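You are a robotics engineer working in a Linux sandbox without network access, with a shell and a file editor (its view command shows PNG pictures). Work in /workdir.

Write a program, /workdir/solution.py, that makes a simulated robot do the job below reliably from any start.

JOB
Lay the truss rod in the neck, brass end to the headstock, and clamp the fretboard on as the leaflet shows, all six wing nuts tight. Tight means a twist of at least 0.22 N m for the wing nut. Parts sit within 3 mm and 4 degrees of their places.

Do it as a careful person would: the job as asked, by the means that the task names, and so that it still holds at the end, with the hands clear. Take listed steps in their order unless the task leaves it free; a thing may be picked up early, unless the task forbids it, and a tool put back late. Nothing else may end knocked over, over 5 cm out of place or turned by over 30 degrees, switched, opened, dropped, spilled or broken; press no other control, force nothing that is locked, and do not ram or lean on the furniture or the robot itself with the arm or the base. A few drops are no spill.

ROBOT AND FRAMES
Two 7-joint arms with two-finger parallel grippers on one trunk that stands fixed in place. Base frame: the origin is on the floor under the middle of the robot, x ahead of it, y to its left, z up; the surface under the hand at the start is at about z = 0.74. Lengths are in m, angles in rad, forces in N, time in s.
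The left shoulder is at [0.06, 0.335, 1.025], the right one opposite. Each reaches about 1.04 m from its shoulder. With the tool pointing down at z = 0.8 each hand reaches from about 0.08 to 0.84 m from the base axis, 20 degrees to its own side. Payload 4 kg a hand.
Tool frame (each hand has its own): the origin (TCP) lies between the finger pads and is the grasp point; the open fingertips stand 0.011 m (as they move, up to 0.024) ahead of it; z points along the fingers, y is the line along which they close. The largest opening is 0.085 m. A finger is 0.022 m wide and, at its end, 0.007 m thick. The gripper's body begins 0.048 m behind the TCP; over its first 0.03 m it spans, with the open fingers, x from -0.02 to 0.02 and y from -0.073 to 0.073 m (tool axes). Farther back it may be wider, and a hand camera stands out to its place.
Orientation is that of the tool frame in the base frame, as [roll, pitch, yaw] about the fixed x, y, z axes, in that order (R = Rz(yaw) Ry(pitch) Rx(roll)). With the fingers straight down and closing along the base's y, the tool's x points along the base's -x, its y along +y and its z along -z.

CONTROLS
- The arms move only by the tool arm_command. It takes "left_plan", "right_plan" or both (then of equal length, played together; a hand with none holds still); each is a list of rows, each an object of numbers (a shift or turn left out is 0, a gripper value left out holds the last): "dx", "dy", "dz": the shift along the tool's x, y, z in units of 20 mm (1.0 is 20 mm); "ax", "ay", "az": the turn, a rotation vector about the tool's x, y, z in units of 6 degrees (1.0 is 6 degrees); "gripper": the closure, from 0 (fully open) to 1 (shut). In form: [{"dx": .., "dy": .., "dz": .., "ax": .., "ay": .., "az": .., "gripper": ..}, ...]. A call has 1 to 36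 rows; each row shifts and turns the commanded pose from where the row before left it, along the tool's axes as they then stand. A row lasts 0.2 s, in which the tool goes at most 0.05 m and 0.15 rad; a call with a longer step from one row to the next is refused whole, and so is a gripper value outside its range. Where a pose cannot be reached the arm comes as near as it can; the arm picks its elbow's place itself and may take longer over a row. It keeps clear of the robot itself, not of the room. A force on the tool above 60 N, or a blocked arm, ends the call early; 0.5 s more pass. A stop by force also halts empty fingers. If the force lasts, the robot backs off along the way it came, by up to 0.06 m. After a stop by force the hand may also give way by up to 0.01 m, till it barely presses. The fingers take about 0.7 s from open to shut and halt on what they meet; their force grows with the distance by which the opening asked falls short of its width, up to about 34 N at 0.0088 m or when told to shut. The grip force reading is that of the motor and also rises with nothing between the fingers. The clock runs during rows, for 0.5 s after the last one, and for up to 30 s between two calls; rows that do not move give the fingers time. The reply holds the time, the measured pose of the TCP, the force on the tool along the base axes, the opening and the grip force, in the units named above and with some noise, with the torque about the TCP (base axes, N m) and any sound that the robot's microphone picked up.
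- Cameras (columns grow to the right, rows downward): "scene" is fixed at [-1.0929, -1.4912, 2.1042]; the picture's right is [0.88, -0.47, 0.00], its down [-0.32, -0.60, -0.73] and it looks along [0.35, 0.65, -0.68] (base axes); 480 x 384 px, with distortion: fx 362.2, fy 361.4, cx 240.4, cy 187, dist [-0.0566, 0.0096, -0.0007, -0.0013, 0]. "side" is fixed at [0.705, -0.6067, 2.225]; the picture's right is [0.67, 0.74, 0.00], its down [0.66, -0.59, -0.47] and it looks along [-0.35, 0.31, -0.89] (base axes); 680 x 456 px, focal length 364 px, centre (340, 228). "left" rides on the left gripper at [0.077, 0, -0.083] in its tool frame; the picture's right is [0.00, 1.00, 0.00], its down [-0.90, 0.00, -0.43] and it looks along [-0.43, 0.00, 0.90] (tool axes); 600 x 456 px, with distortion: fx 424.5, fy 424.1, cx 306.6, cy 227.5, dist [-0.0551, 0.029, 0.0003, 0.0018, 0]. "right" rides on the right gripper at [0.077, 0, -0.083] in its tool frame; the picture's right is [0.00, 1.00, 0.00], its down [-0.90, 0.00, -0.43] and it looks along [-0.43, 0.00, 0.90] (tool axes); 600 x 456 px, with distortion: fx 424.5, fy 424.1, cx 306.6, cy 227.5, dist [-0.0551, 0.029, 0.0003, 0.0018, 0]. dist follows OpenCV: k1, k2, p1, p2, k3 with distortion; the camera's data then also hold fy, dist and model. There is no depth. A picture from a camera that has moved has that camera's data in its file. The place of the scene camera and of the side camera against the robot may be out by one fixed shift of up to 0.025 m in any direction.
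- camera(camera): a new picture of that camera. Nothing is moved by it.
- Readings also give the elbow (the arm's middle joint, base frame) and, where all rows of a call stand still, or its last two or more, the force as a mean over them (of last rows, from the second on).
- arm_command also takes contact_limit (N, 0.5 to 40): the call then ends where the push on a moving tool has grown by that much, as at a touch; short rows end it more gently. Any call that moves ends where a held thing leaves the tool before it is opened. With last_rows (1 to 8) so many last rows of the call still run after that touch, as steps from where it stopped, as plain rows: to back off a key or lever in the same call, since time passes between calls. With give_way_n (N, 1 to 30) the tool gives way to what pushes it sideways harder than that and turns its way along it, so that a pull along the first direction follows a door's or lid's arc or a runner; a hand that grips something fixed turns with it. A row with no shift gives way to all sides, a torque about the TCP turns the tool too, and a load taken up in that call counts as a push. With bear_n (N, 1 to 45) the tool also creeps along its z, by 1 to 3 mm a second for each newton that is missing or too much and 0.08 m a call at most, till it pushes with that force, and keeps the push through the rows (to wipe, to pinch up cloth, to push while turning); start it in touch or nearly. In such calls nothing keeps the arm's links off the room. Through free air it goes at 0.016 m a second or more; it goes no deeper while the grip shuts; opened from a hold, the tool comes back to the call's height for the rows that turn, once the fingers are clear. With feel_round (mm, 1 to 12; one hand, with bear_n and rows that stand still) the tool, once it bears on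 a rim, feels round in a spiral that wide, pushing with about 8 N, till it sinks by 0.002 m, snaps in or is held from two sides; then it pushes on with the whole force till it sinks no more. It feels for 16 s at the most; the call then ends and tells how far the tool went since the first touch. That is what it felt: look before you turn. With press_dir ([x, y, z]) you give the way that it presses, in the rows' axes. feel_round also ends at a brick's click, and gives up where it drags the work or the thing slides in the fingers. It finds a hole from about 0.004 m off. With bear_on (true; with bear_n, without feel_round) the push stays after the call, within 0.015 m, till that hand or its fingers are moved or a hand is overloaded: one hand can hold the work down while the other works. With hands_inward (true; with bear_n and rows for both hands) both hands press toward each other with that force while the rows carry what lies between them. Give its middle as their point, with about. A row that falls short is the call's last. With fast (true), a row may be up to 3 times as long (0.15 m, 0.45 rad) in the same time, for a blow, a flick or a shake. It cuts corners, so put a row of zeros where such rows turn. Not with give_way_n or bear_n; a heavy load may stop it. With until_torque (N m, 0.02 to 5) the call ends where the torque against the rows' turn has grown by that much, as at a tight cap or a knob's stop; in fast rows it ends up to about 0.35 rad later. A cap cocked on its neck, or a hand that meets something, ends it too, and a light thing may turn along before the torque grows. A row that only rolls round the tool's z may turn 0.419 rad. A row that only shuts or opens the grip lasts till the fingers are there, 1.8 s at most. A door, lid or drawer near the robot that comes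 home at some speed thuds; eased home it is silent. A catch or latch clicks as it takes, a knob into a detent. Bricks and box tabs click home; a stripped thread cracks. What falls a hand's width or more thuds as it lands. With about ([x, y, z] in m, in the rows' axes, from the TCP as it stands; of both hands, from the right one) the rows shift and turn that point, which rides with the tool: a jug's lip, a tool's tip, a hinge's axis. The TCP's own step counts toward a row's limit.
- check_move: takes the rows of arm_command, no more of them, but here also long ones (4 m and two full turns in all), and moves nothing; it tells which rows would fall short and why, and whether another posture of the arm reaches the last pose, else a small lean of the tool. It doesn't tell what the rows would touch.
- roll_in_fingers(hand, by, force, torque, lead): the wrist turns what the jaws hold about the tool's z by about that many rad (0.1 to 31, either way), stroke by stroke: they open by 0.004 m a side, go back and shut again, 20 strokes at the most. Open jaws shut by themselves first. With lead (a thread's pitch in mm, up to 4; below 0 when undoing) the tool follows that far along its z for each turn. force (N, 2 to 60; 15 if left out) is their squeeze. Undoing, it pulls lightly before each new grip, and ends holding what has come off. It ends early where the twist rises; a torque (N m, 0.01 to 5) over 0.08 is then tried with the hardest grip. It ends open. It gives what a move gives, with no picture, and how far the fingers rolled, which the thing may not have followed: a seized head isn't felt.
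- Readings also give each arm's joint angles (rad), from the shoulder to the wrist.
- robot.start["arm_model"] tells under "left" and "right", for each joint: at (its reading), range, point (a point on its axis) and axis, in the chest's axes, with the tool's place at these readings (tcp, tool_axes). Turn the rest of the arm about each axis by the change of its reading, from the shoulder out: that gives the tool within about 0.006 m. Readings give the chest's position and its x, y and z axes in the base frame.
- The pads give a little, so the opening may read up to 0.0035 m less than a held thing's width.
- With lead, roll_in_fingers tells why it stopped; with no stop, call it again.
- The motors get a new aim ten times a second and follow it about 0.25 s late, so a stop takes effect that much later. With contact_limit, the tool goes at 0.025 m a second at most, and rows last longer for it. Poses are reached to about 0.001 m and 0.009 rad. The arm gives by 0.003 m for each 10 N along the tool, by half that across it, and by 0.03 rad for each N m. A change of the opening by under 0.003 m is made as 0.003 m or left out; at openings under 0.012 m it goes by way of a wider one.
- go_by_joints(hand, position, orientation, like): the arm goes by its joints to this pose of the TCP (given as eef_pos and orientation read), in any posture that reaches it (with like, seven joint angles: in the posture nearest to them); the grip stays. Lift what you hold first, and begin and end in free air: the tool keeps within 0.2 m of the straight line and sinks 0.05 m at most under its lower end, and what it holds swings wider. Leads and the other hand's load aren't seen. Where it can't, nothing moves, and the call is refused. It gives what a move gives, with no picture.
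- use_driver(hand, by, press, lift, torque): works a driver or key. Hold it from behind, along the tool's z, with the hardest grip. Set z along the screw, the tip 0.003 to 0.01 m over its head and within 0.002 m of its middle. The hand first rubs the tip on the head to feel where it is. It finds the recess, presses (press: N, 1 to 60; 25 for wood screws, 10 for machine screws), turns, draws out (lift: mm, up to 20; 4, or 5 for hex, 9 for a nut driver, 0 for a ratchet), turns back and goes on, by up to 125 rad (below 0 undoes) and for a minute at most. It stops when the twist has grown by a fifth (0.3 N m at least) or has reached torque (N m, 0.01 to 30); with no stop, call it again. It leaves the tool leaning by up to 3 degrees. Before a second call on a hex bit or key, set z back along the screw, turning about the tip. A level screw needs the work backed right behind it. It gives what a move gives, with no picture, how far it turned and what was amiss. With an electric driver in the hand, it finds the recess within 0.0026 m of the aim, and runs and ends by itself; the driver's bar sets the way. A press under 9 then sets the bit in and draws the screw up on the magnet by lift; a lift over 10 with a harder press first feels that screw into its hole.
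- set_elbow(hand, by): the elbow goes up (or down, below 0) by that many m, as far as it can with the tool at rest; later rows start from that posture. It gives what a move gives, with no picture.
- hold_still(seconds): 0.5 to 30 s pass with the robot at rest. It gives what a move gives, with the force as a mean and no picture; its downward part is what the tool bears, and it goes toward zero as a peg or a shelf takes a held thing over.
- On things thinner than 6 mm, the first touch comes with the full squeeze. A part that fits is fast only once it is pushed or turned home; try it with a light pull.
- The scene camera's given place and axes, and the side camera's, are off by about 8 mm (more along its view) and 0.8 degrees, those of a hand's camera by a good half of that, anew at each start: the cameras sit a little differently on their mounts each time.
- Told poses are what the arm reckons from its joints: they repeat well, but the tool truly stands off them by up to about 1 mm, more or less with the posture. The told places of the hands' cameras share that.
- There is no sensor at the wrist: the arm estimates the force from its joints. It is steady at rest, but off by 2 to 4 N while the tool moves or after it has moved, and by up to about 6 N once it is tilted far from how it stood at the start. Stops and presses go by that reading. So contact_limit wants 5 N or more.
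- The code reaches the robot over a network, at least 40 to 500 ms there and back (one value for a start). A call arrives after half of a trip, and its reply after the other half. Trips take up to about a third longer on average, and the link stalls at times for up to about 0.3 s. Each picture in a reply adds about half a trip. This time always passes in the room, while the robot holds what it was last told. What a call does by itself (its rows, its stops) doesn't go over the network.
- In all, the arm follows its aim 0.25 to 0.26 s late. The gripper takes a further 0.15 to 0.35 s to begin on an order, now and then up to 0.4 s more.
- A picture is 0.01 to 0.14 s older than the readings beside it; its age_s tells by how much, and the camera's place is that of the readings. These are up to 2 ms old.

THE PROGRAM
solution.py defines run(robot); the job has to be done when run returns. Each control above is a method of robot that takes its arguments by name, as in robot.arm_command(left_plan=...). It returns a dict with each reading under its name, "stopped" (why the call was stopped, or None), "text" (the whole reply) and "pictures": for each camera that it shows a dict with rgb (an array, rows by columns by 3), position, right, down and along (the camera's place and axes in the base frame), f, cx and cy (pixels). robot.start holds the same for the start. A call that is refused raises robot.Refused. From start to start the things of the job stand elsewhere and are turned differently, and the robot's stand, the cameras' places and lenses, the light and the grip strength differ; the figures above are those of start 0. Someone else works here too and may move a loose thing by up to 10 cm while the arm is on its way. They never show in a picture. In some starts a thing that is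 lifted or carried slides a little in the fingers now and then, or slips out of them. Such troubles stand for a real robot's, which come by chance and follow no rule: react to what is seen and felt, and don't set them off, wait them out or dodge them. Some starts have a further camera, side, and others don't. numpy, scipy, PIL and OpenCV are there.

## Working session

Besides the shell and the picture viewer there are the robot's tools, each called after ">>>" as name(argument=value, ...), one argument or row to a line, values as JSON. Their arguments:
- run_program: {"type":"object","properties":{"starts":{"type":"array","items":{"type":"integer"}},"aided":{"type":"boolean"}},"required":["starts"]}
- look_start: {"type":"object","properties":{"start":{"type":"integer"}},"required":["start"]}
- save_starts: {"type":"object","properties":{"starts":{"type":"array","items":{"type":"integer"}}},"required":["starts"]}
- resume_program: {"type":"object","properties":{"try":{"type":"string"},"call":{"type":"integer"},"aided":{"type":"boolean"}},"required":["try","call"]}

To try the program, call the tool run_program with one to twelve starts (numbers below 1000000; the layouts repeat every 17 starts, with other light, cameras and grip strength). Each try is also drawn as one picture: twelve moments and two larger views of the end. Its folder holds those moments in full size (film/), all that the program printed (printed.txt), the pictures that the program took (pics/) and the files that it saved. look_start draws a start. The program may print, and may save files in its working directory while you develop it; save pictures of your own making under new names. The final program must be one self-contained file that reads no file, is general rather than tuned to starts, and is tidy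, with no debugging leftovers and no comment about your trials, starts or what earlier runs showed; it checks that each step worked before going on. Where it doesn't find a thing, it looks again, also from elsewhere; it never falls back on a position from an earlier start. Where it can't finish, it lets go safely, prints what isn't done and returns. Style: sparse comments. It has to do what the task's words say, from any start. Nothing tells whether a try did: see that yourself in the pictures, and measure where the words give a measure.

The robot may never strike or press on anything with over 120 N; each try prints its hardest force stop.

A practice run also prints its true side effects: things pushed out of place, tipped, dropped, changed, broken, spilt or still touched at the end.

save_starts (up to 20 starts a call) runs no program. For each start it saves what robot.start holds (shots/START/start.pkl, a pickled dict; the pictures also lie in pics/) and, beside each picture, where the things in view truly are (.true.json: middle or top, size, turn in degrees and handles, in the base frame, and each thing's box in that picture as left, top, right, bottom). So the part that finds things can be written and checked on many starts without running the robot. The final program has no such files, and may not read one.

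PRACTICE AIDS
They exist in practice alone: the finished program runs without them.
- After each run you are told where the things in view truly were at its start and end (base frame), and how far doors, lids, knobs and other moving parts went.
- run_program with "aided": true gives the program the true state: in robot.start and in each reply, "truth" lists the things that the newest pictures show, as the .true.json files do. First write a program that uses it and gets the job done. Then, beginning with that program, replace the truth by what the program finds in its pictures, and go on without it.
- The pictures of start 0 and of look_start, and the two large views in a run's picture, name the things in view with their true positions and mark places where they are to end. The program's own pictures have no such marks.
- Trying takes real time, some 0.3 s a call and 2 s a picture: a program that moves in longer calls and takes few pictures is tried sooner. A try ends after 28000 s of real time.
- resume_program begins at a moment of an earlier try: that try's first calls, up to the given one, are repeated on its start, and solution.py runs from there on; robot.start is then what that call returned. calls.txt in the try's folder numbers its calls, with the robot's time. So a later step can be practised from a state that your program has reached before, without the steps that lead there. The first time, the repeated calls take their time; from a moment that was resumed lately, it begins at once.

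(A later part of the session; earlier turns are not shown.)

```bash
cd /workdir && wc -l src/* && cat src/h_job.py
```

```text
   176 src/a_geometry.py
   267 src/b_views.py
   163 src/c_parts.py
   320 src/d_find.py
   224 src/e_arm.py
   252 src/f_cell.py
   403 src/g_handle.py
   243 src/h_job.py
  2048 total


# ---------------------------------------------------------------- the job

# A nut counts as tight at this twist (N m; the reading is rough), or where its wings pry the jaws this far open.
TIGHT, PRIED = 0.7, 17.6


class Job(Handler):
    def __init__(self, robot):
        super().__init__(robot)
        self.tried, self.offered = [], None

    def on_neck(self, x, y, z, pitch=0.0, yaw=0.0):
        return self.jig @ frame((x, y, z), rot(Z * yaw) @ rot(Y * pitch))

    def choose(self, part, place):
        """The loose part that lies nearest to a place, of those that have been tried least often."""
        def rank(thing):
            tries = sum(kind is part and norm(thing.middle - spot) < 20 for kind, spot in self.tried)
            return tries, part is PIN and thing.vague and not thing.taken, norm(thing.middle - place)

        thing = min(self.loose(part), key=rank, default=None)
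        if thing is None:
            raise Trouble(f"no loose {part.name} is to be seen")
        self.tried.append((part, thing.middle))
        return thing

    def fetch(self, part, goals, height, drop=1.5):
        """Take a part and hold it at that height over the goal that suits best. The fingers stop short by drop."""
        goals = [shifted(self.jig @ goal, Z * drop) for goal in goals]
        thing = self.choose(part, goals[0][:3, 3])
        plan = self.prepare(thing, lambda: self.plan(thing, goals))
        self.take(thing, plan)
        goal = shifted(plan.goal, -Z * drop)
        self.offered = thing, goal
        self.travel(plan.arm, shifted(goal, Z * height) @ inv(plan.arm.in_hand))
        return plan.arm, goal

    def put(self, part, goals, entry, drop=1.5):
        """Put a part onto its pins or into its hole, which it meets at the height entry over its goal."""
        arm, goal = self.fetch(part, goals, entry + 10, drop)
        for again in range(3):
            self.measure(arm, again)
            if self.lower(arm, goal, entry):
                return self.leave(arm, goal)
            arm.move(shifted(goal, Z * (entry + 10)) @ inv(arm.in_hand), step=5)
        raise Trouble(f"the {part.name} does not go down")

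    def leave(self, arm, goal):
        thing = arm.load
        self.let_go(arm)
        if not self.seated(thing, goal, 0.6):
            raise Trouble(f"the {thing.part.name} does not lie in its place")

    def seated(self, thing, goal, slant):
        """Look from the side whether a thing lies in its place."""
        part, point = thing.part, goal[:3, 3]
        lay, thing.pose = thing.pose, goal
        views = self.inspect(self.nearest(point), point, 380 if part.long else 200, (slant,), [thing], self.jig[:3, 0] * part.long)
        hidden = [box.placed(self.jig) for box in STUD_BOXES] + [box.placed(shifted(self.jig, -Z * 3.5)) for box in JIG_BOXES]
        pose, share = refine(views, part.edges, goal, (1, 0.5, 3, 0.002, 0.01, 0.003), hidden)
        off = carry(pose, part.cloud) - carry(goal, part.cloud)
        seen = share > (0.7 if part is FRETBOARD else 0.4)  # the bare neck has the fretboard's outline
        thing.fitted = seen and norm(off[:, :2]).max() < 3 and -5 < off[:, 2].min() and off[:, 2].max() < 3
        thing.pose = goal if thing.fitted else lay
        if len(self.fitted(PIN)) == 2:
            self.things = [other for other in self.things if other not in self.loose(PIN)]
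        return thing.fitted

    def lay_rod(self):
        arm, goal = self.fetch(ROD, [frame(X * np.mean(CHANNEL[:2]))], 24, 9)
        self.measure(arm)

        def tool(x, z, pitch):
            return self.on_neck(CHANNEL[0] + x, 0, z, -pitch * DEG) @ frame((212.5, 0, 9)) @ inv(arm.in_hand)

        arm.move(tool(5, 3, 1.5), step=5)
        arm.square_up(tool(5, 3, 1.5))
        along, across = self.jig[:3, :2].T
        arm.slide([across * y - Z * z for y, z in ((0, 2), (0, 4), (1, 5), (0, 5), (-1, 5), (-1, 6), (0, 6), (0, 7))])
        arm.slide([-along * x for x in (2, 4, 5, 6)])
        arm.play([shifted(tool(-0.5, -4, pitch), across * y)
                  for pitch, y in zip(np.linspace(1.4, 0.2, 12), itertools.cycle((0, 0.8, 0, -0.8)))], contact_limit=10)
        arm.feel(-Z * 2.5)
        self.leave(arm, goal)

    def start_nut(self, stud):
        """Stand a nut up, put it on a stud and turn it till it has taken the thread."""
        top = carry(self.jig, stud)
        arm, nut = self.nearest(top), self.choose(NUT, top)
        goals = [self.on_neck(*stud, yaw=yaw * DEG) for yaw in range(0, 360, 30)]
        self.take(nut, self.prepare(nut, lambda: tilt_of(nut.pose) < 0.1 and self.plan(nut, goals, [BY_HUB], [arm], DEG)))
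        axes = hand_axes(arm.bearing(top) + 2.55)
        tool = frame(top - axes @ arm.in_hand[:3, 3], axes)
        self.travel(arm, shifted(tool, Z * 15))
        if self.measure(arm) > 2.5:
            raise Trouble("a wing nut has slid in the fingers")
        self.clear_for(arm)
        arm.move(frame(top + Z * 3 - axes @ arm.in_hand[:3, 3], axes), step=5)
        arm.feel(-Z * 9, 8)
        if nut.pose[2, 3] - top[2] > -2:
            arm.feel_round(2)
        first = heading(arm.tool)
        arm.play(arm.turning(5.1, 0.3, nut.pose[:3, 3]), bear_n=6)
        height, turned = nut.pose[2, 3], (first - heading(arm.tool)) % (2 * np.pi)
        arm.slide([Z * z for z in (1, 2, 3, 4, 4)])
        if nut.pose[2, 3] > height + 2:
            raise Trouble("a wing nut does not take the thread")
        arm.slide([-Z * 2.5] * 2)
        arm.load, nut.fitted = None, True
        nut.pose = flat(*top[:2], top[2] - LEAD_IN - PITCH * turned / (2 * np.pi), heading(nut.pose))
        return nut

    def nut_on(self, stud):
        return next((nut for nut in self.fitted(NUT) if norm(nut.middle - carry(self.jig, stud)) < 25), None)

    def review(self, nut):
        """Look whether a nut is still on its stud, and how it stands there."""
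        views = self.inspect(self.nearest(nut.middle), nut.middle, 180, (0, 0.6), [nut])
        starts = [flat(*nut.pose[:2, 3], self.jig[2, 3] + BAR_TOP + z, yaw * DEG) for z in (1, 4, 7) for yaw in range(0, 180, 12)]
        pose, share = best(refine(views, NUT_EDGES, start, (1, 1, 2, 0, 0, 0.1)) for start in starts)
        if share > 0.5:
            nut.pose = pose
        elif views:
            self.things.remove(nut)

    def stroke(self, nut, pace):
        """Take a nut on its stud by the hub and turn it by up to half a turn. Returns whether it is tight."""
        arm, seat = self.nearest(nut.middle), self.jig[2, 3] + BAR_TOP
        bearing = arm.bearing(nut.middle)
        ahead = 1.0 + wrap(heading(nut.pose) - bearing - 1.0, np.pi)
        tool = frame(carry(nut.pose, Z * (2.5 + fingertip(BY_HUB.width))), hand_axes(bearing + ahead))
        if norm(arm.aim[:3, 3] - tool[:3, 3]) > 6:
            self.clear_for(arm)
            self.travel(arm, shifted(tool, Z * 25), opening=50)
            arm.move(tool, step=8)
        poses = [arm.aim, *arm.turning(-arm.side * (arm.twist(arm.aim) - arm.twist(tool))), tool]
        arm.play([*poses, tool], [50] * len(poses) + [0])
        if not 12 < arm.opening < 30:
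            self.release(nut)
            self.review(nut)
            raise Trouble("the jaws do not get hold of a wing nut on its stud")
        idle = max(arm.torque, 0)

        def turned():
            return wrap(heading(tool) - heading(arm.tool) - 2) + 2

        def tight():
            return arm.torque > idle + TIGHT or arm.opening > PRIED

        if not tight() and arm.play(arm.turning(min(np.pi, ahead + 2.4), pace), until_torque=0.5):
            for _ in range(12):
                if tight() or turned() > ahead + 2.5:
                    break
                arm.play(arm.turning(0.045))
        height = max(nut.pose[2, 3] - PITCH * turned() / (2 * np.pi), seat)
        nut.pose = flat(*nut.pose[:2, 3], height, heading(arm.tool) + 0.47 * tight())
        return tight()

    def release(self, nut):
        arm = self.nearest(nut.middle)
        arm.jaws(50)
        arm.move(shifted(arm.aim, Z * 25))

    def run_down(self, stud):
        """Screw a nut down till it is just clear of its bar, so that the bar stays level."""
        nut = self.nut_on(stud) or self.start_nut(stud)
        for _ in range(14):
            if nut.pose[2, 3] < self.jig[2, 3] + BAR_TOP + PITCH or self.stroke(nut, 0.39):
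                break
        self.release(nut)

    def tighten(self, stud):
        if not self.nut_on(stud):
            self.run_down(stud)
        nut = self.nut_on(stud)
        tight = any(self.stroke(nut, 0.09) for _ in range(12))
        self.release(nut)
        if not tight:
            raise Trouble("a wing nut does not get tight")

    def steps(self):
        step = functools.partial

        def places(point, yaws):
            return [flat(*point, yaw * DEG) for yaw in yaws]

        yield "finding the jig and the parts", self.set_up
        yield "laying the truss rod", self.lay_rod
        for hole in PIN_HOLES:
            goals = [goal @ end for goal in places(hole + Z * PIN_TOP, range(0, 360, 15)) for end in (np.eye(4), PIN_FLIP)]
            yield "setting the locating pins", step(self.put, PIN, goals, 30 - PIN_TOP, 3.5)
        yield "laying the fretboard", step(self.put, FRETBOARD, places(Z * 6, [0]), PIN_TOP, 8)
        yield "laying the caul", step(self.put, CAUL, places(Z * 30, [0, 180]), PIN_TOP - 6)
        for x in STUDS[::2, 0]:
            yield "laying the clamp bars", step(self.put, BAR, places((x, 0, BAR_TOP), [90, -90]), STUD_TOP - 30)
        for stud in STUDS:
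            yield "screwing on the wing nuts", step(self.run_down, stud)
        for stud in STUDS[[3, 2, 1, 0, 5, 4, 3, 2, 1, 0]]:
            yield "tightening the wing nuts", step(self.tighten, stud)

    def recover(self):
        """Empty the hands and look again. Returns whether the part that was let go last lies in its place after all."""
        offered, self.offered = not (self.left.load or self.right.load) and self.offered, None
        for arm in self.arms:
            self.unload(arm)
        if offered and self.seated(*offered, 0.3):
            return True
        if self.bench:
            self.take_stock(self.survey())
        return False

    def attempt(self, step, tries=12):
        """Returns whether the step got done."""
        self.offered = None
        for again in range(tries):
            try:
                if not (again and self.recover()):
                    step()
                return True
            except (Trouble, ValueError) as trouble:
                print(f"Setback: {trouble}.")
        return False

    def withdraw(self):
        for arm in self.arms:
            with contextlib.suppress(Trouble):
                self.unload(arm)
            with contextlib.suppress(Trouble):
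                if arm.load:
                    arm.feel(Z * (self.level - arm.tool[2, 3]), 8, 4)
                    self.let_go(arm)
                self.park(arm)


def run(robot):
    job = Job(robot)
    steps = list(job.steps())
    while steps and job.attempt(steps[0][1]):
        steps.pop(0)
    job.withdraw()
    print(f"Not done: {', '.join(dict.fromkeys(name for name, _ in steps))}." if steps else "Done.")
```

```bash
cd /workdir && cat src/a_geometry.py src/b_views.py src/c_parts.py
```

```text
"""Lay a truss rod in a guitar neck and clamp the fretboard on. Lengths are in mm, angles in rad."""
import contextlib
import functools
import itertools
from collections import namedtuple

import cv2
import numpy as np
from scipy import ndimage
from scipy.spatial.transform import Rotation

X, Y, Z = np.eye(3)
DEG = np.pi / 180
DOWN = np.diag([-1.0, 1.0, -1.0])


class Trouble(Exception):
    """A step did not work."""


# ---------------------------------------------------------------- geometry

def rot(vector):
    return Rotation.from_rotvec(np.asarray(vector, float)).as_matrix()


def rotvec(matrix):
    return Rotation.from_matrix(matrix[:3, :3]).as_rotvec()


def frame(position=(0, 0, 0), axes=np.eye(3)):
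    pose = np.eye(4)
    pose[:3, :3], pose[:3, 3] = axes, position
    return pose


def flat(x, y, z, yaw):
    return frame((x, y, z), rot(Z * yaw))


def inv(pose):
    return frame(-pose[:3, :3].T @ pose[:3, 3], pose[:3, :3].T)


def carry(pose, points):
    return np.asarray(points, float) @ pose[:3, :3].T + pose[:3, 3]


def shifted(pose, shift):
    return frame(shift) @ pose


def nudged(pose, change):
    """The pose shifted and turned about its own origin, along the axes that it is given in."""
    return frame(pose[:3, 3] + change[:3], rot(change[3:]) @ pose[:3, :3])


def difference(pose, other):
    """The change by which other has to be nudged to become pose."""
    return np.r_[pose[:3, 3] - other[:3, 3], rotvec(pose[:3, :3] @ other[:3, :3].T)]


def heading(pose):
    return np.arctan2(pose[1, 0], pose[0, 0])


def wrap(angle, period=2 * np.pi):
    return (angle + period / 2) % period - period / 2


def norm(vectors):
    return np.linalg.norm(vectors, axis=-1)


def unit(vectors):
    vectors = np.asarray(vectors, float)
    return vectors / np.maximum(norm(vectors), 1e-9)[..., None]


def angle_between(a, b):
    return np.arccos(np.clip(unit(a) @ unit(b), -1, 1))


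def swing(a, b):
    """The least rotation that takes direction a to direction b."""
    return rot(unit(np.cross(a, b)) * angle_between(a, b))


class Box:
    def __init__(self, low, high, pose=np.eye(4)):
        low, high = np.minimum(low, high), np.maximum(low, high)
        self.half = (high - low) / 2
        self.pose = pose @ frame((low + high) / 2)

    def placed(self, pose):
        return Box(-self.half, self.half, pose @ self.pose)

    def distance(self, points):
        gap = np.abs(carry(inv(self.pose), points)) - self.half
        return norm(np.maximum(gap, 0)) + np.minimum(gap.max(-1), 0)

    def grown(self, margin):
        return Box(-self.half - margin, self.half + margin, self.pose)

    def corners(self):
        return carry(self.pose, self.half * list(itertools.product((-1, 1), repeat=3)))

    def surface(self, step):
        ticks = [np.linspace(-h, h, int(2 * h / step) + 2) for h in self.half]
        grid = np.stack(np.meshgrid(*ticks), -1).reshape(-1, 3)
        return carry(self.pose, grid[(np.abs(grid) >= self.half - 1e-6).any(1)])

    def hides(self, eye, points, margin=0.0):
        to_box = inv(self.pose)
        start = carry(to_box, eye)
        way = carry(to_box, points) - start
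        way[np.abs(way) < 1e-9] = 1e-9
        a, b = (-self.half - margin - start) / way, (self.half + margin - start) / way
        enter, leave = np.minimum(a, b).max(1), np.maximum(a, b).min(1)
        return (enter < leave) & (enter < 1) & (leave > 0)


class Obstacles:
    def __init__(self, boxes):
        self.boxes = boxes
        self.poses = np.array([inv(box.pose)[:3] for box in boxes])
        self.halves = np.array([box.half for box in boxes])

    def distances(self, points, chosen=slice(None)):
        local = self.poses[chosen, :, :3] @ points.T + self.poses[chosen, :, 3:]
        gap = np.abs(local) - self.halves[chosen, :, None]
        return np.linalg.norm(np.maximum(gap, 0), axis=1) + np.minimum(gap.max(1), 0)

    def gap(self, clouds, pose, far=25.0):
        """The least distance to point clouds that ride on pose, up to far."""
        for cloud in clouds:
            points = carry(pose, cloud)
            middle = points.mean(0, keepdims=True)
            near = self.distances(middle)[:, 0] < norm(points - middle).max() + far
            far = min(far, self.distances(points, near).min(initial=far))
        return far


def fingertip(opening):
    """How far the fingertips stand ahead of the TCP."""
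    return 24 - 0.93 * (57.15 - np.sqrt(57.15 ** 2 - (opening / 2 - 5) ** 2))


def link(a, b, half):
    """A box round a link of the gripper, between two joints given by their y and z."""
    a, b = np.r_[0, a], np.r_[0, b]
    return Box((-half, -6.5, -5), (half, 6.5, norm(b - a) + 5), frame(a, swing(Z, b - a)))


def finger_boxes(opening):
    """The two pads, then in pairs what lies behind them."""
    tip, side, crank = fingertip(opening), opening / 2, 0.68 - opening / 106
    boxes = [Box((-11, side, tip - 38), (11, side + 7, tip)),
             Box((-8, side + 6, tip - 42), (8, side + 14, tip - 12)),
             Box((-14, side, tip - 56), (14, side + 22, tip - 40)),
             link((13.2, -77.5), (side + 7.5, tip - 44.5), 20),
             link((30.6 + 31.7 * np.cos(crank), 31.7 * np.sin(crank) - 83.5), (side + 25.5, tip - 51), 14)]
    return [box.placed(flat(0, 0, 0, yaw)) for box in boxes for yaw in (0, np.pi)]


HAND_BODY = [Box((-22, -48, -80), (22, 48, -48)), Box((30, -28, -125), (108, 28, -68)),
             Box((-42, -48, -220), (42, 48, -76)), Box((-50, -50, -360), (50, 50, -220))]


@functools.lru_cache(None)
def hand_clouds(opening):
    """Points on the hand, the fingertips first."""
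    boxes = finger_boxes(opening)
    return [np.concatenate([box.surface(4) for box in boxes[:4]]),
            np.concatenate([box.grown(1).surface(9) for box in boxes[4:]]),
            *(box.grown(2).surface(12) for box in HAND_BODY)]


# ---------------------------------------------------------------- pictures and edge fitting

MOUNT = frame((77, 0, -83), Rotation.from_euler("zy", (90, -25.5), degrees=True).as_matrix())

# Colour changes across an edge, in a picture that is balanced so that the bench is (1, 1, 1).
DARKER = np.array([-1, -1, -1]) / 3
LESS_RED = np.array([-1.0, 1, 0])
LESS_BLUE = np.array([1.0, 0, -1])
LESS_YELLOW = np.array([0, -1.0, 1])
ANY = np.zeros(3)


class View:
    """A hand camera's picture. Its place follows the arm's calibration."""

    def __init__(self, arm, picture):
        self.arm, self.opening, self.rgb = arm, arm.opening, picture["rgb"]
        axes = np.array([picture["right"], picture["down"], picture["along"]], float).T
        self.told = frame(np.array(picture["position"]) * 1000 - arm.offset, rot(rotvec(axes))) @ inv(MOUNT)
        self.focal = np.array([picture["f"], picture.get("fy", picture["f"])])
        self.centre = np.array([picture["cx"], picture["cy"]])
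        self.lens = np.array(picture.get("dist", np.zeros(5)), float)
        self.size = np.array(self.rgb.shape[1::-1])

    @property
    def tool(self):
        return self.arm.base @ self.told

    @property
    def camera(self):
        return self.tool @ self.arm.mount

    def image(self):
        """The picture against the bench's colour. A clipped channel is taken to be as bright as the next one."""
        image = self.rgb.astype(np.float32) / self.arm.bench_colour
        for k in (1, 0):
            clipped = (self.rgb[..., k] >= 250) & (self.rgb[..., 2] < 245)
            image[clipped, k] = image[clipped, k:k + 2].max(1)
        return image

    def pixels(self, local):
        k1, k2, p1, p2, k3 = self.lens
        x, y = np.clip(local[..., :2] / np.maximum(local[..., 2:], 1), -2, 2).T
        r2 = x * x + y * y
        gain = 1 + r2 * (k1 + r2 * (k2 + r2 * k3))
        bent = np.array([x * gain + 2 * p1 * x * y + p2 * (r2 + 2 * x * x),
                         y * gain + 2 * p2 * x * y + p1 * (r2 + 2 * y * y)]).T
        return bent * self.focal + self.centre

    def project(self, points):
        return self.pixels(carry(inv(self.camera), points))

    def on_level(self, uv, z):
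        """Where the ray through a pixel meets a level plane."""
        ray = np.r_[(uv - self.centre) / self.focal, 1]
        for _ in range(4):
            ray[:2] += (uv - self.pixels(ray * 100)) / self.focal
        ray = self.camera[:3, :3] @ ray
        return self.camera[:3, 3] + ray * (z - self.camera[2, 3]) / ray[2]

    def sees(self, points, blockers=(), border=4, fingers=True):
        uv = self.project(points)
        free = ((uv > border) & (uv < self.size - 1 - border)).all(-1)
        if fingers:
            blockers = [*blockers, *(box.placed(self.tool) for box in finger_boxes(self.opening))]
        for box in blockers:
            free[free] = ~box.hides(self.camera[:3, 3], points[free], 1.2)
        return free

    def free_mask(self, blockers=()):
        """1 where the picture shows something other than the blockers and the hand's own fingers."""
        mask = np.zeros(self.rgb.shape[:2], np.float32)
        mask[2:-2, 2:-2] = 1
        for box in [*blockers, *(box.placed(self.tool) for box in finger_boxes(self.opening))]:
            local = carry(inv(self.camera), box.grown(2).surface(max(box.half) / 2))
            if (local[:, 2] > 15).any():
                cv2.fillConvexPoly(mask, cv2.convexHull(np.int32(self.pixels(local[local[:, 2] > 15]))), 0)
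        return mask


def sample(image, uv):
    uv = uv.astype(np.float32)
    return cv2.remap(image, uv[..., 0], uv[..., 1], cv2.INTER_LINEAR, borderMode=cv2.BORDER_REPLICATE)


# Points on edges: the face's normal, the normal of the face beyond the edge, the colour change
# from the one to the other, and whether the edge counts only where it is an outline.
Edges = namedtuple("Edges", "point along face beyond colour outline")


def edges_at(points, along, face, beyond, colour, outline):
    columns = [np.broadcast_to(np.asarray(c, float), points.shape) for c in (along, face, beyond, colour)]
    return Edges(points, *columns, np.full(len(points), outline))


def line(a, b, face, beyond, colour, step=6.0, outline=False):
    a, b = np.array(a, float), np.array(b, float)
    count = max(2, int(norm(b - a) / step))
    points = a + (b - a) * ((np.arange(count) + 0.5) / count)[:, None]
    return edges_at(points, unit(b - a), face, beyond, colour, outline)


def ring(centre, radius, colour, hole=False, count=16, face=Z, outline=False):
    angles = np.arange(count) * 2 * np.pi / count
    out = np.c_[np.cos(angles), np.sin(angles), 0 * angles]
    return edges_at(np.add(centre, out * radius), np.cross(Z, out), face, -out if hole else out, colour, outline)


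def polygon(corners, z, colour, step=6.0, face=Z, outline=False):
    """The rim of a level face whose corners run anticlockwise."""
    ends = [np.array([x, y, z], float) for x, y in corners]
    return join(*(line(a + unit(b - a) * 2, b - unit(b - a) * 2, face, unit(np.cross(b - a, Z)), colour, step, outline)
                  for a, b in zip(ends, ends[1:] + ends[:1])))


def rectangle(x0, x1, half):
    return [(x0, -half), (x1, -half), (x1, half), (x0, half)]


def flanks(eye, foot, length, radius, colour, step=2.0):
    """The two outlines of an upright cylinder as seen from eye."""
    way = (eye - foot) * (1, 1, 0)
    cosine = min(radius / max(norm(way), 1e-6), 0.99)
    outs = [unit(way) * cosine + s * np.cross(Z, unit(way)) * np.sqrt(1 - cosine ** 2) for s in (-1, 1)]
    return join(*(line(foot + out * radius, foot + out * radius + Z * length, unit(way), out, colour, step)
                  for out in outs))


def join(*parts):
    return Edges(*(np.concatenate(column) for column in zip(*parts)))


def pick(edges, keep):
    return Edges(*(column[keep] for column in edges))


class Trace:
    """How strongly a picture shows a shape's edges near where a pose puts them. Without a pose the shape is the hand's."""

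    def __init__(self, view, shape, pose, reach, blockers=()):
        self.view = view
        placed = view.tool if pose is None else pose
        eye = carry(inv(placed), view.camera[:3, 3])
        edges = shape(eye) if callable(shape) else shape
        sight = unit(eye - edges.point)
        front, behind = (sight * edges.face).sum(1), (sight * edges.beyond).sum(1)
        keep = np.where(edges.outline, front * behind < 0, front > 0.1)
        keep &= view.sees(carry(placed, edges.point), blockers, fingers=pose is not None)
        edges, front, behind = pick(edges, keep), front[keep], behind[keep]
        self.edges, self.points = edges, edges.point
        if not len(self.points):
            return
        self.uv = view.project(carry(placed, edges.point))
        along = unit(view.project(carry(placed, edges.point + edges.along * 0.1)) - self.uv)
        outward = np.where((front > 0)[:, None], edges.beyond, edges.face)
        out = view.project(carry(placed, edges.point + outward * 0.1)) - self.uv
        self.across = along[:, ::-1] * (1, -1)
        self.across *= np.sign((self.across * out).sum(1))[:, None]
        self.offsets = np.arange(-2 * int(reach + 3), 2 * int(reach + 3) + 1) / 2
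        image = view.image
        spots = self.uv[:, None] + self.across[:, None] * self.offsets[:, None]
        profile = sum(sample(image, spots + along[:, None] * k) for k in (-1, 0, 1)) / 3
        slope = 2 * ndimage.gaussian_filter1d(profile, 1.6, axis=1, order=1)
        signed = (slope * edges.colour[:, None]).sum(2)
        strength = np.where(edges.colour.any(1)[:, None], signed, norm(slope) / 1.7)
        self.strength = np.maximum(strength, 0)
        self.level = ndimage.gaussian_filter1d(profile.mean(2), 4, axis=1) + 0.25
        self.settle(reach)

    def settle(self, reach):
        """Take the clearest edge near each point."""
        s = self.strength
        peak = np.zeros(s.shape, bool)
        peak[:, 2:-2] = (s[:, 2:-2] >= s[:, 1:-3]) & (s[:, 2:-2] > s[:, 3:-1])
        worth = s * peak * np.exp(-0.7 * (self.offsets / reach) ** 2) * (np.abs(self.offsets) <= reach)
        rows, best = np.arange(len(s)), np.clip(worth.argmax(1), 1, s.shape[1] - 2)
        a, b, c = s[rows, best - 1], s[rows, best], s[rows, best + 1]
        self.found = self.offsets[best] + np.clip(0.25 * (c - a) / np.maximum(2 * b - a - c, 1e-9), -0.25, 0.25)
        self.weight = np.clip((b / self.level[rows, best] - 0.008) / 0.03, 0, 1) * (worth.max(1) > 0)

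    def travel(self, pose):
        """How far across their edges the points move in the picture if the shape has this pose."""
        uv = self.view.project(carry(self.view.tool if pose is None else pose, self.points))
        return ((uv - self.uv) * self.across).sum(1)

    def misses(self, pose):
        return self.travel(pose) - self.found

    def agreement(self, pose, within=1.2):
        return (np.abs(self.misses(pose)) < within) * np.minimum(2 * self.weight, 1)


def traces(views, shape, pose, reach, blockers=()):
    made = (Trace(view, shape, pose, reach, blockers) for view in views)
    return [trace for trace in made if len(trace.points)]


def solve(misses, weights, spread, scale, start=None, rounds=4):
    """Robust least squares for parameters that are expected within spread of zero."""
    spread = np.asarray(spread, float)
    x = np.zeros(len(spread)) if start is None else start / np.maximum(spread, 1e-12)
    for _ in range(rounds):
        r = misses(x * spread)
        slopes = np.array([(misses((x + 1e-3 * e) * spread) - r) / 1e-3 if s else 0 * r
                           for e, s in zip(np.eye(len(x)), spread)]).T
        step = np.zeros(len(x))
        for _ in range(4):
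            w = 0.5 * weights / (1 + ((r + slopes @ step) / scale) ** 2)
            step = np.linalg.solve(slopes.T @ (w[:, None] * slopes) + np.eye(len(x)), -slopes.T @ (w * r) - x)
        x += step
    return x * spread


def moved(pose, change, about):
    """The pose shifted along and turned round the axes of about."""
    return about @ frame(change[:3], rot(change[3:])) @ inv(about) @ pose


def search(views, shape, pose, span, blockers=(), about=None):
    """The best pose on a grid of shifts and turns; span gives their extent along and round the axes of about."""
    about = pose if about is None else about
    found = traces(views, shape, pose, 4, blockers)
    if not found:
        return pose
    pixel = min(norm(view.camera[:3, 3] - pose[:3, 3]) for view in views) / views[0].focal[0]
    points = carry(inv(about) @ pose, np.concatenate([trace.points for trace in found]))
    levers = np.r_[1, 1, 1, [norm(np.cross(axis, points)).max() + 1 for axis in (X, Y, Z)]]
    moves, extent = np.diag(1 / levers)[np.nonzero(span)], (span * levers)[np.nonzero(span)]
    step = max(1.5 * pixel, extent.max() / 10)
    grid = np.array(list(itertools.product(*(np.arange(-(e // step), e // step + 1) * step for e in extent))))
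    score = np.zeros(len(grid))
    for trace in traces(views, shape, pose, min(norm(extent) / pixel + 2, 70), blockers):
        slopes = np.array([trace.travel(moved(pose, move, about)) for move in moves])
        seen = np.minimum(trace.strength / trace.level / 0.06, 1)
        seen = ndimage.gaussian_filter1d(ndimage.maximum_filter1d(seen, 1 + 2 * int(step / pixel), axis=1), 1.5, axis=1)
        index = np.clip(np.round(2 * (grid @ slopes - trace.offsets[0])), 0, seen.shape[1] - 1).astype(int)
        score += seen[np.arange(len(seen)), index].sum(1)
    return moved(pose, grid[np.argmax(score * (1 - 0.02 * norm(grid) / extent.max()))] @ moves, about)


def refine(views, shape, pose, spread, blockers=(), reaches=(5, 3, 2), about=None):
    """Fit a pose to the edges; spread is along and round the axes of about. Returns it with the edges' agreement."""
    about = pose if about is None else about
    change, found = np.zeros(6), []
    for reach in reaches:
        found = traces(views, shape, moved(pose, change, about), reach, blockers)
        if not found:
            return pose, 0.0
        change = solve(lambda c: np.concatenate([t.misses(moved(pose, c, about)) for t in found]),
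                       np.concatenate([t.weight for t in found]), spread, reach / 4, change, 2)
    pose = moved(pose, change, about)
    return pose, agreement(found, pose)


def best(fits, margin=0.0):
    """The fit that agrees best. A later one has to be better by the margin."""
    return functools.reduce(lambda kept, fit: fit if fit[1] > kept[1] + margin else kept, fits)


def agreement(found, pose):
    """The share of the edges in view that agree, of those that run along the part or of the others if that is less."""
    agree = np.concatenate([t.agreement(pose) for t in found])
    along = np.concatenate([np.abs(t.edges.along[:, 0]) > 0.8 for t in found])
    return min(agree.sum() / max(len(agree), 20), *((agree[kind].sum() + 2) / (kind.sum() + 2) for kind in (along, ~along)))


# ---------------------------------------------------------------- the parts
# A part's frame lies in the middle of its top face, with x along it (toward the headstock) and z up.

NECK_TOP = 47.5
PIN_HOLES = np.array([(-195.0, 12, 0), (195, -12, 0)])
CHANNEL = (-203.6, 222.8, 3.6)
PIN_TOP, BAR_TOP, STUD_TOP = 19.5, 42.0, 53.5
PITCH, LEAD_IN = 1.25, 3.6
STUDS = np.array([(x, y, STUD_TOP) for x in (-150, 0, 150) for y in (47, -47)], float)
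TAPER = [(-235, -28.3), (235, -21), (235, 21), (-235, 28.3)]

NECK = join(polygon(rectangle(*CHANNEL)[::-1], 0, DARKER, 5),
            *(line((x, -2.2, 0), (x, 2.2, 0), Z, X * s, DARKER, 1) for x, s in ((CHANNEL[0], 1), (CHANNEL[1], -1))),
            *(ring(hole, 2.8, DARKER, hole=True, count=24) for hole in PIN_HOLES),
            pick(*(lambda e: (e, e.point[:, 0] < 234))(polygon(TAPER, 0, LESS_RED, 8, outline=True))))

FINGERS = join(*(part for s in (-1, 1) for part in (
    line((11, s * 43.9, -24), (11, s * 43.9, 4), X, -s * Y, DARKER, 2),
    line((11, s * 49, -24), (11, s * 49, -3), X, s * Y, DARKER, 2),
    line((11, s * 44.8, -26.4), (11, s * 48.2, -26.4), X, -Z, DARKER, 0.7),
    line((10, s * 43.5, 8.7), (10, s * 48, 8.7), X, Z, -DARKER, 0.7),
    line((-5, s * 42.5, 10.8), (5, s * 42.5, 10.8), -s * Y, Z, -DARKER, 1.5),
    line((-11, s * 42.5, -18), (-11, s * 42.5, 4), -s * Y, -X, -DARKER, 2))))

JIG_BOXES = [Box((-254.5, -66, -NECK_TOP), (426, 66, -22)), Box((-235, -28, -22), (0, 28, 0)),
             Box((0, -24.6, -22), (235, 24.6, 0)), Box((235, -39, -22), (417, 39, 0))]
STUD_BOXES = [Box(stud - (4, 4, 76), stud + (4, 4, 0)) for stud in STUDS]
LEAFLET_BOXES = [Box((-214, -6, 0), (214, 3, 305), frame(axes=rot(X * 30 * DEG))),
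                 Box((-212, -195, 0), (212, 0, 2)), Box((-214, -195, 0), (214, -135, 265))]
REST_BOXES = [Box((-152, -35, -23), (152, 35, -14)), *(Box((x - 7, -33, -14), (x + 7, 33, -6)) for x in (-130, 130))]


def block(corners, height, colour, step):
    """The outline of a prism."""
    return join(polygon(corners, 0, colour, step, outline=True), polygon(corners, -height, colour, step, -Z, True))


def rod_edges(eye):
    across = unit((eye + Z * 4.5) * (0, 1, 1))
    parts = []
    for out in (np.cross(X, across), np.cross(across, X)):
        rim = np.sign(out) * (0, 1, 2.5) + out * 2 - Z * 4.5
        parts.append(line(rim - X * 196, rim + X * 186, across, out, LESS_BLUE, 5))
    ends = ((-212.3, ANY, False), (-199.8, LESS_BLUE, False), (190.3, LESS_BLUE, False), (212.3, LESS_YELLOW, True))
    return join(*parts, *(line((x, -1.6, 0), (x, 1.6, 0), Z, X * np.sign(x), colour, 0.5, outline)
                          for x, colour, outline in ends))


def pin_edges(eye):
    ends = ((0, Z), (-30, -Z))
    return join(flanks(eye, -Z * 28.5, 27, 2.5, LESS_YELLOW, 1.0),
                *(ring(Z * z - face * depth, radius, LESS_YELLOW, face=face, outline=True)
                  for z, face in ends for depth, radius in ((0, 1.8), (1, 2.5))))


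DOTS = [(x, 0) for x in (149.7, 89.6, 36.1, -11.6, -125.5, -155.6, -182.2)] + [(-73.5, 10), (-73.5, -10)]
FRETBOARD_EDGES = join(block(TAPER, 6, ANY, 12), *(ring((x, y, 0), 3.1, DARKER) for x, y in DOTS),
                       *(ring(hole, 2.9, ANY, hole=True) for hole in PIN_HOLES))
CAUL_EDGES = join(polygon(rectangle(-220, 220, 25), 0, DARKER),
                  *(ring(hole, 3.2, DARKER, hole=True, count=24) for hole in PIN_HOLES))
BAR_EDGES = join(block(rectangle(-62, 62, 12.4), 11.5, LESS_RED, 3),
                 *(ring((x, 0, 0), 4.85, DARKER, hole=True, count=24) for x in (-47, 47)))
BOARD_EDGES = join(block(rectangle(-85, 85, 70), 9, LESS_RED, 6),
                   polygon([(-45, -60), (45, -60), (45, -36), (-45, -36)], 12, DARKER, 3))
BOARD_PINS = np.array([(-28.0, -48, 32), (28, -48, 32)])

# The wing nut's frame lies in the middle of its underside, with x along the wings.
WING = np.array([(8.5, 2.4), (11.5, 3.4), (19.3, 12.3), (19.3, 17.8), (16.3, 20.7), (12.6, 20.3), (6.6, 10)])
WING_HALF, HUB, BORE, HUB_TOP = 1.6, 8.3, 4.15, 10.0
HUB_FACES = ((0, -Z), (HUB_TOP, Z))
NUT_EDGES = join(
    *(line((s * a[0], t * WING_HALF, a[1]), (s * b[0], t * WING_HALF, b[1]), t * Y,
           unit((s * (b - a)[1], 0, (a - b)[0])), ANY, 1.5)
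      for a, b in zip(WING, WING[1:]) for s in (-1, 1) for t in (-1, 1)),
    *(ring(Z * z, radius, ANY, radius == BORE, 32, face) for z, face in HUB_FACES for radius in (BORE, HUB)),
    *(edges_at(e.point, e.along, e.beyond, e.face, ANY, True)
      for e in (ring(Z * z, HUB, ANY, False, 32, face) for z, face in HUB_FACES)))


def nut_surface(step=1.6):
    """Evenly spread points on a wing nut, and their normals."""
    spots = []
    for a, b in itertools.product(np.arange(-19.6, 21, step), repeat=2):
        if BORE < np.hypot(a, b) < HUB:
            spots += [(a, b, z, *face) for z, face in HUB_FACES]
        if cv2.pointPolygonTest(np.float32(WING), (abs(a), b), False) > 0 and (abs(a) > HUB or b > HUB_TOP):
            spots += [(a, s * WING_HALF, b, *(s * Y)) for s in (-1, 1)]
    for angle, z in itertools.product(np.arange(0, 2 * np.pi, step / HUB), np.arange(step / 2, HUB_TOP, step)):
        out = rot(Z * angle) @ X
        spots.append((*(out * HUB + Z * z), *out))
    for (a, b), s, y in itertools.product(zip(WING, WING[1:]), (-1, 1), (-step / 2, step / 2)):
        out = unit(b - a)[::-1] * (1, -1)
        spots += [(s * x, y, z, s * out[0], 0, out[1]) for x, z in np.linspace(a, b, round(norm(b - a) / step) + 1)[1:]]
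    return np.hsplit(np.array(spots, np.float32), 2)


NUT_POINTS, NUT_NORMALS = nut_surface()

# Where the jaws may take a part: the line along which they close, how far below it the fingertips may reach,
# by how many degrees the hand may be turned against that line, for the jaws to pull the part straight,
# how steep the line may be, whether the fingertips have to graze the bench,
# by how much less than the width the jaws may stand open on it, and how far the fingers may be set off sideways.
Pinch = namedtuple("Pinch", "point axis width depths cost skews slope grazes play shifts", defaults=(0, (0,), 0.6, False, 5, (0,)))


def both_ways(degrees):
    return np.unique([degrees, np.negative(degrees)]) * DEG


class Part:
    def __init__(self, name, edges, boxes, pinches=(), leans=(0,), rolls=(0,), spare=12.0, cloud=None, proof=0.45):
        self.name, self.edges, self.boxes, self.pinches, self.spare = name, edges, boxes, pinches, spare
        self.proof = proof  # the share of its edges that must agree with a picture
        self.leans, self.rolls = both_ways(leans), both_ways(rolls)
        self.cloud = np.concatenate([box.surface(5) for box in boxes]) if cloud is None else cloud
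        self.long = np.ptp(self.cloud[:, 0]) > 300

    def apart(self, pose, other):
        return norm(carry(pose, self.cloud) - carry(other, self.cloud)).max()


ROD = Part("truss rod", rod_edges, [Box((-212.5, -3, -9), (212.5, 3, 0))],
           [*(Pinch((x, 0, -4), Y, 6, (3.2, 2.3), abs(x) / 40) for x in (0, -15, 15)),
            *(Pinch((x, 0, -2), Y, 6, (2.3,), 2 + abs(x) / 40) for x in (-80, -40, 0, 40, 80))], (0, 10), (0, 4, 8, 12), proof=0.7)
FRETBOARD = Part("fretboard", FRETBOARD_EDGES, [Box((-235, -27, -6), (0, 27, 0)), Box((0, -23.5, -6), (235, 23.5, 0))],
                 [Pinch((x, 0, -2), Y, 49.3 - 0.031 * x, (10, 7, 3), abs(x + 25) / 40) for x in (-25, 22)], (0, 10, 20), spare=10)
CAUL = Part("caul", CAUL_EDGES, [Box((-220, -25, -24), (220, 25, 0))],
            [Pinch((x, 0, -10), Y, 50, (12, 6)) for x in (-22, 22)], (0, 10, 20, 30), spare=10)
BAR = Part("clamp bar", BAR_EDGES, [Box((-62, -12.5, -12), (62, 12.5, 0))],
           [Pinch((x, 0, -3), Y, 25, (7.3, 6.3, 5), abs(x) / 40, (0, 15, 30, 45, 55)) for x in (0, -18, 18)], range(0, 51, 10), (0, 5))
PIN = Part("pin", pin_edges, [Box((-2.5, -2.5, -30), (2.5, 2.5, 0))],
           [*(Pinch((0, 0, -5), rot(Z * a * DEG) @ Y, 5, (10,), shifts=(0, -8, 8)) for a in range(0, 180, 15)),
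            Pinch((0, 0, -15), Z, 30, (2.5,), 0.5, (0, 10), grazes=True, shifts=(0, -4, 4, -8, 8, -10, 10)),
            *(Pinch((0, 0, z), Y, 5, (2.5,), grazes=True) for z in (-3.5, -26.5, -15))], range(0, 49, 8), proof=0.55)
PIN_FLIP, PIN_LYING = frame(-Z * 30, rot(Y * np.pi)), frame(X * 15, rot(Y * np.pi / 2))
PIN_RANGE = 70  # how far from a place a fallen pin is looked for
BRASS_END = Box((189, -3, -9), (213, 3, 0))
BOARD = Part("nut board", BOARD_EDGES, [Box((-85, -70, -9), (85, 70, 0)), Box((-45, -60, 0), (45, -36, 12)),
                                        *(Box((x - 3, y - 3, 0), (x + 3, y + 3, 12)) for x in (-57.5, 0, 57.5) for y in (2, 46))])
BY_HUB = Pinch((0, 0, 7), Y, 17, (5.5, 4.5), 0, (0, 12))
BY_TIPS = [Pinch((0, 0, 13.5), X, 39, (7.2, 5, 3), slope=0.18),
           *(Pinch((0, 0, 13), rot(Z * roll * DEG) @ X, 37.5, (7.1, 6.6), 0.3, slope=0.17, grazes=True) for roll in (-20, 20))]
BY_ENDS = Pinch((0, 0, 10), Z, 18, (7.2, 5, 3), 0, (0, 12), play=10.5)
NUT = Part("wing nut", NUT_EDGES, [Box((-7.5, -7.5, 0), (7.5, 7.5, 10)), Box((-19.5, -1.6, 9), (19.5, 1.6, 21)), Box((-14, -1.6, 3), (14, 1.6, 9))],
           [BY_HUB, *BY_TIPS, BY_ENDS], (0, 10, 20, 30, 36, 45, 54), (0, 8), cloud=NUT_POINTS[::3])


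class Thing:
    def __init__(self, part, pose, vague=False):
        self.part, self.pose, self.vague = part, pose, vague
        self.taken = self.fitted = False

    @property
    def boxes(self):
        if self.vague:
            return [Box((-21, -21, -11), (21, 21, 15), frame(self.middle))]
        return [box.placed(self.pose) for box in self.part.boxes]

    @property
    def middle(self):
        return carry(self.pose, self.part.cloud.mean(0))
```

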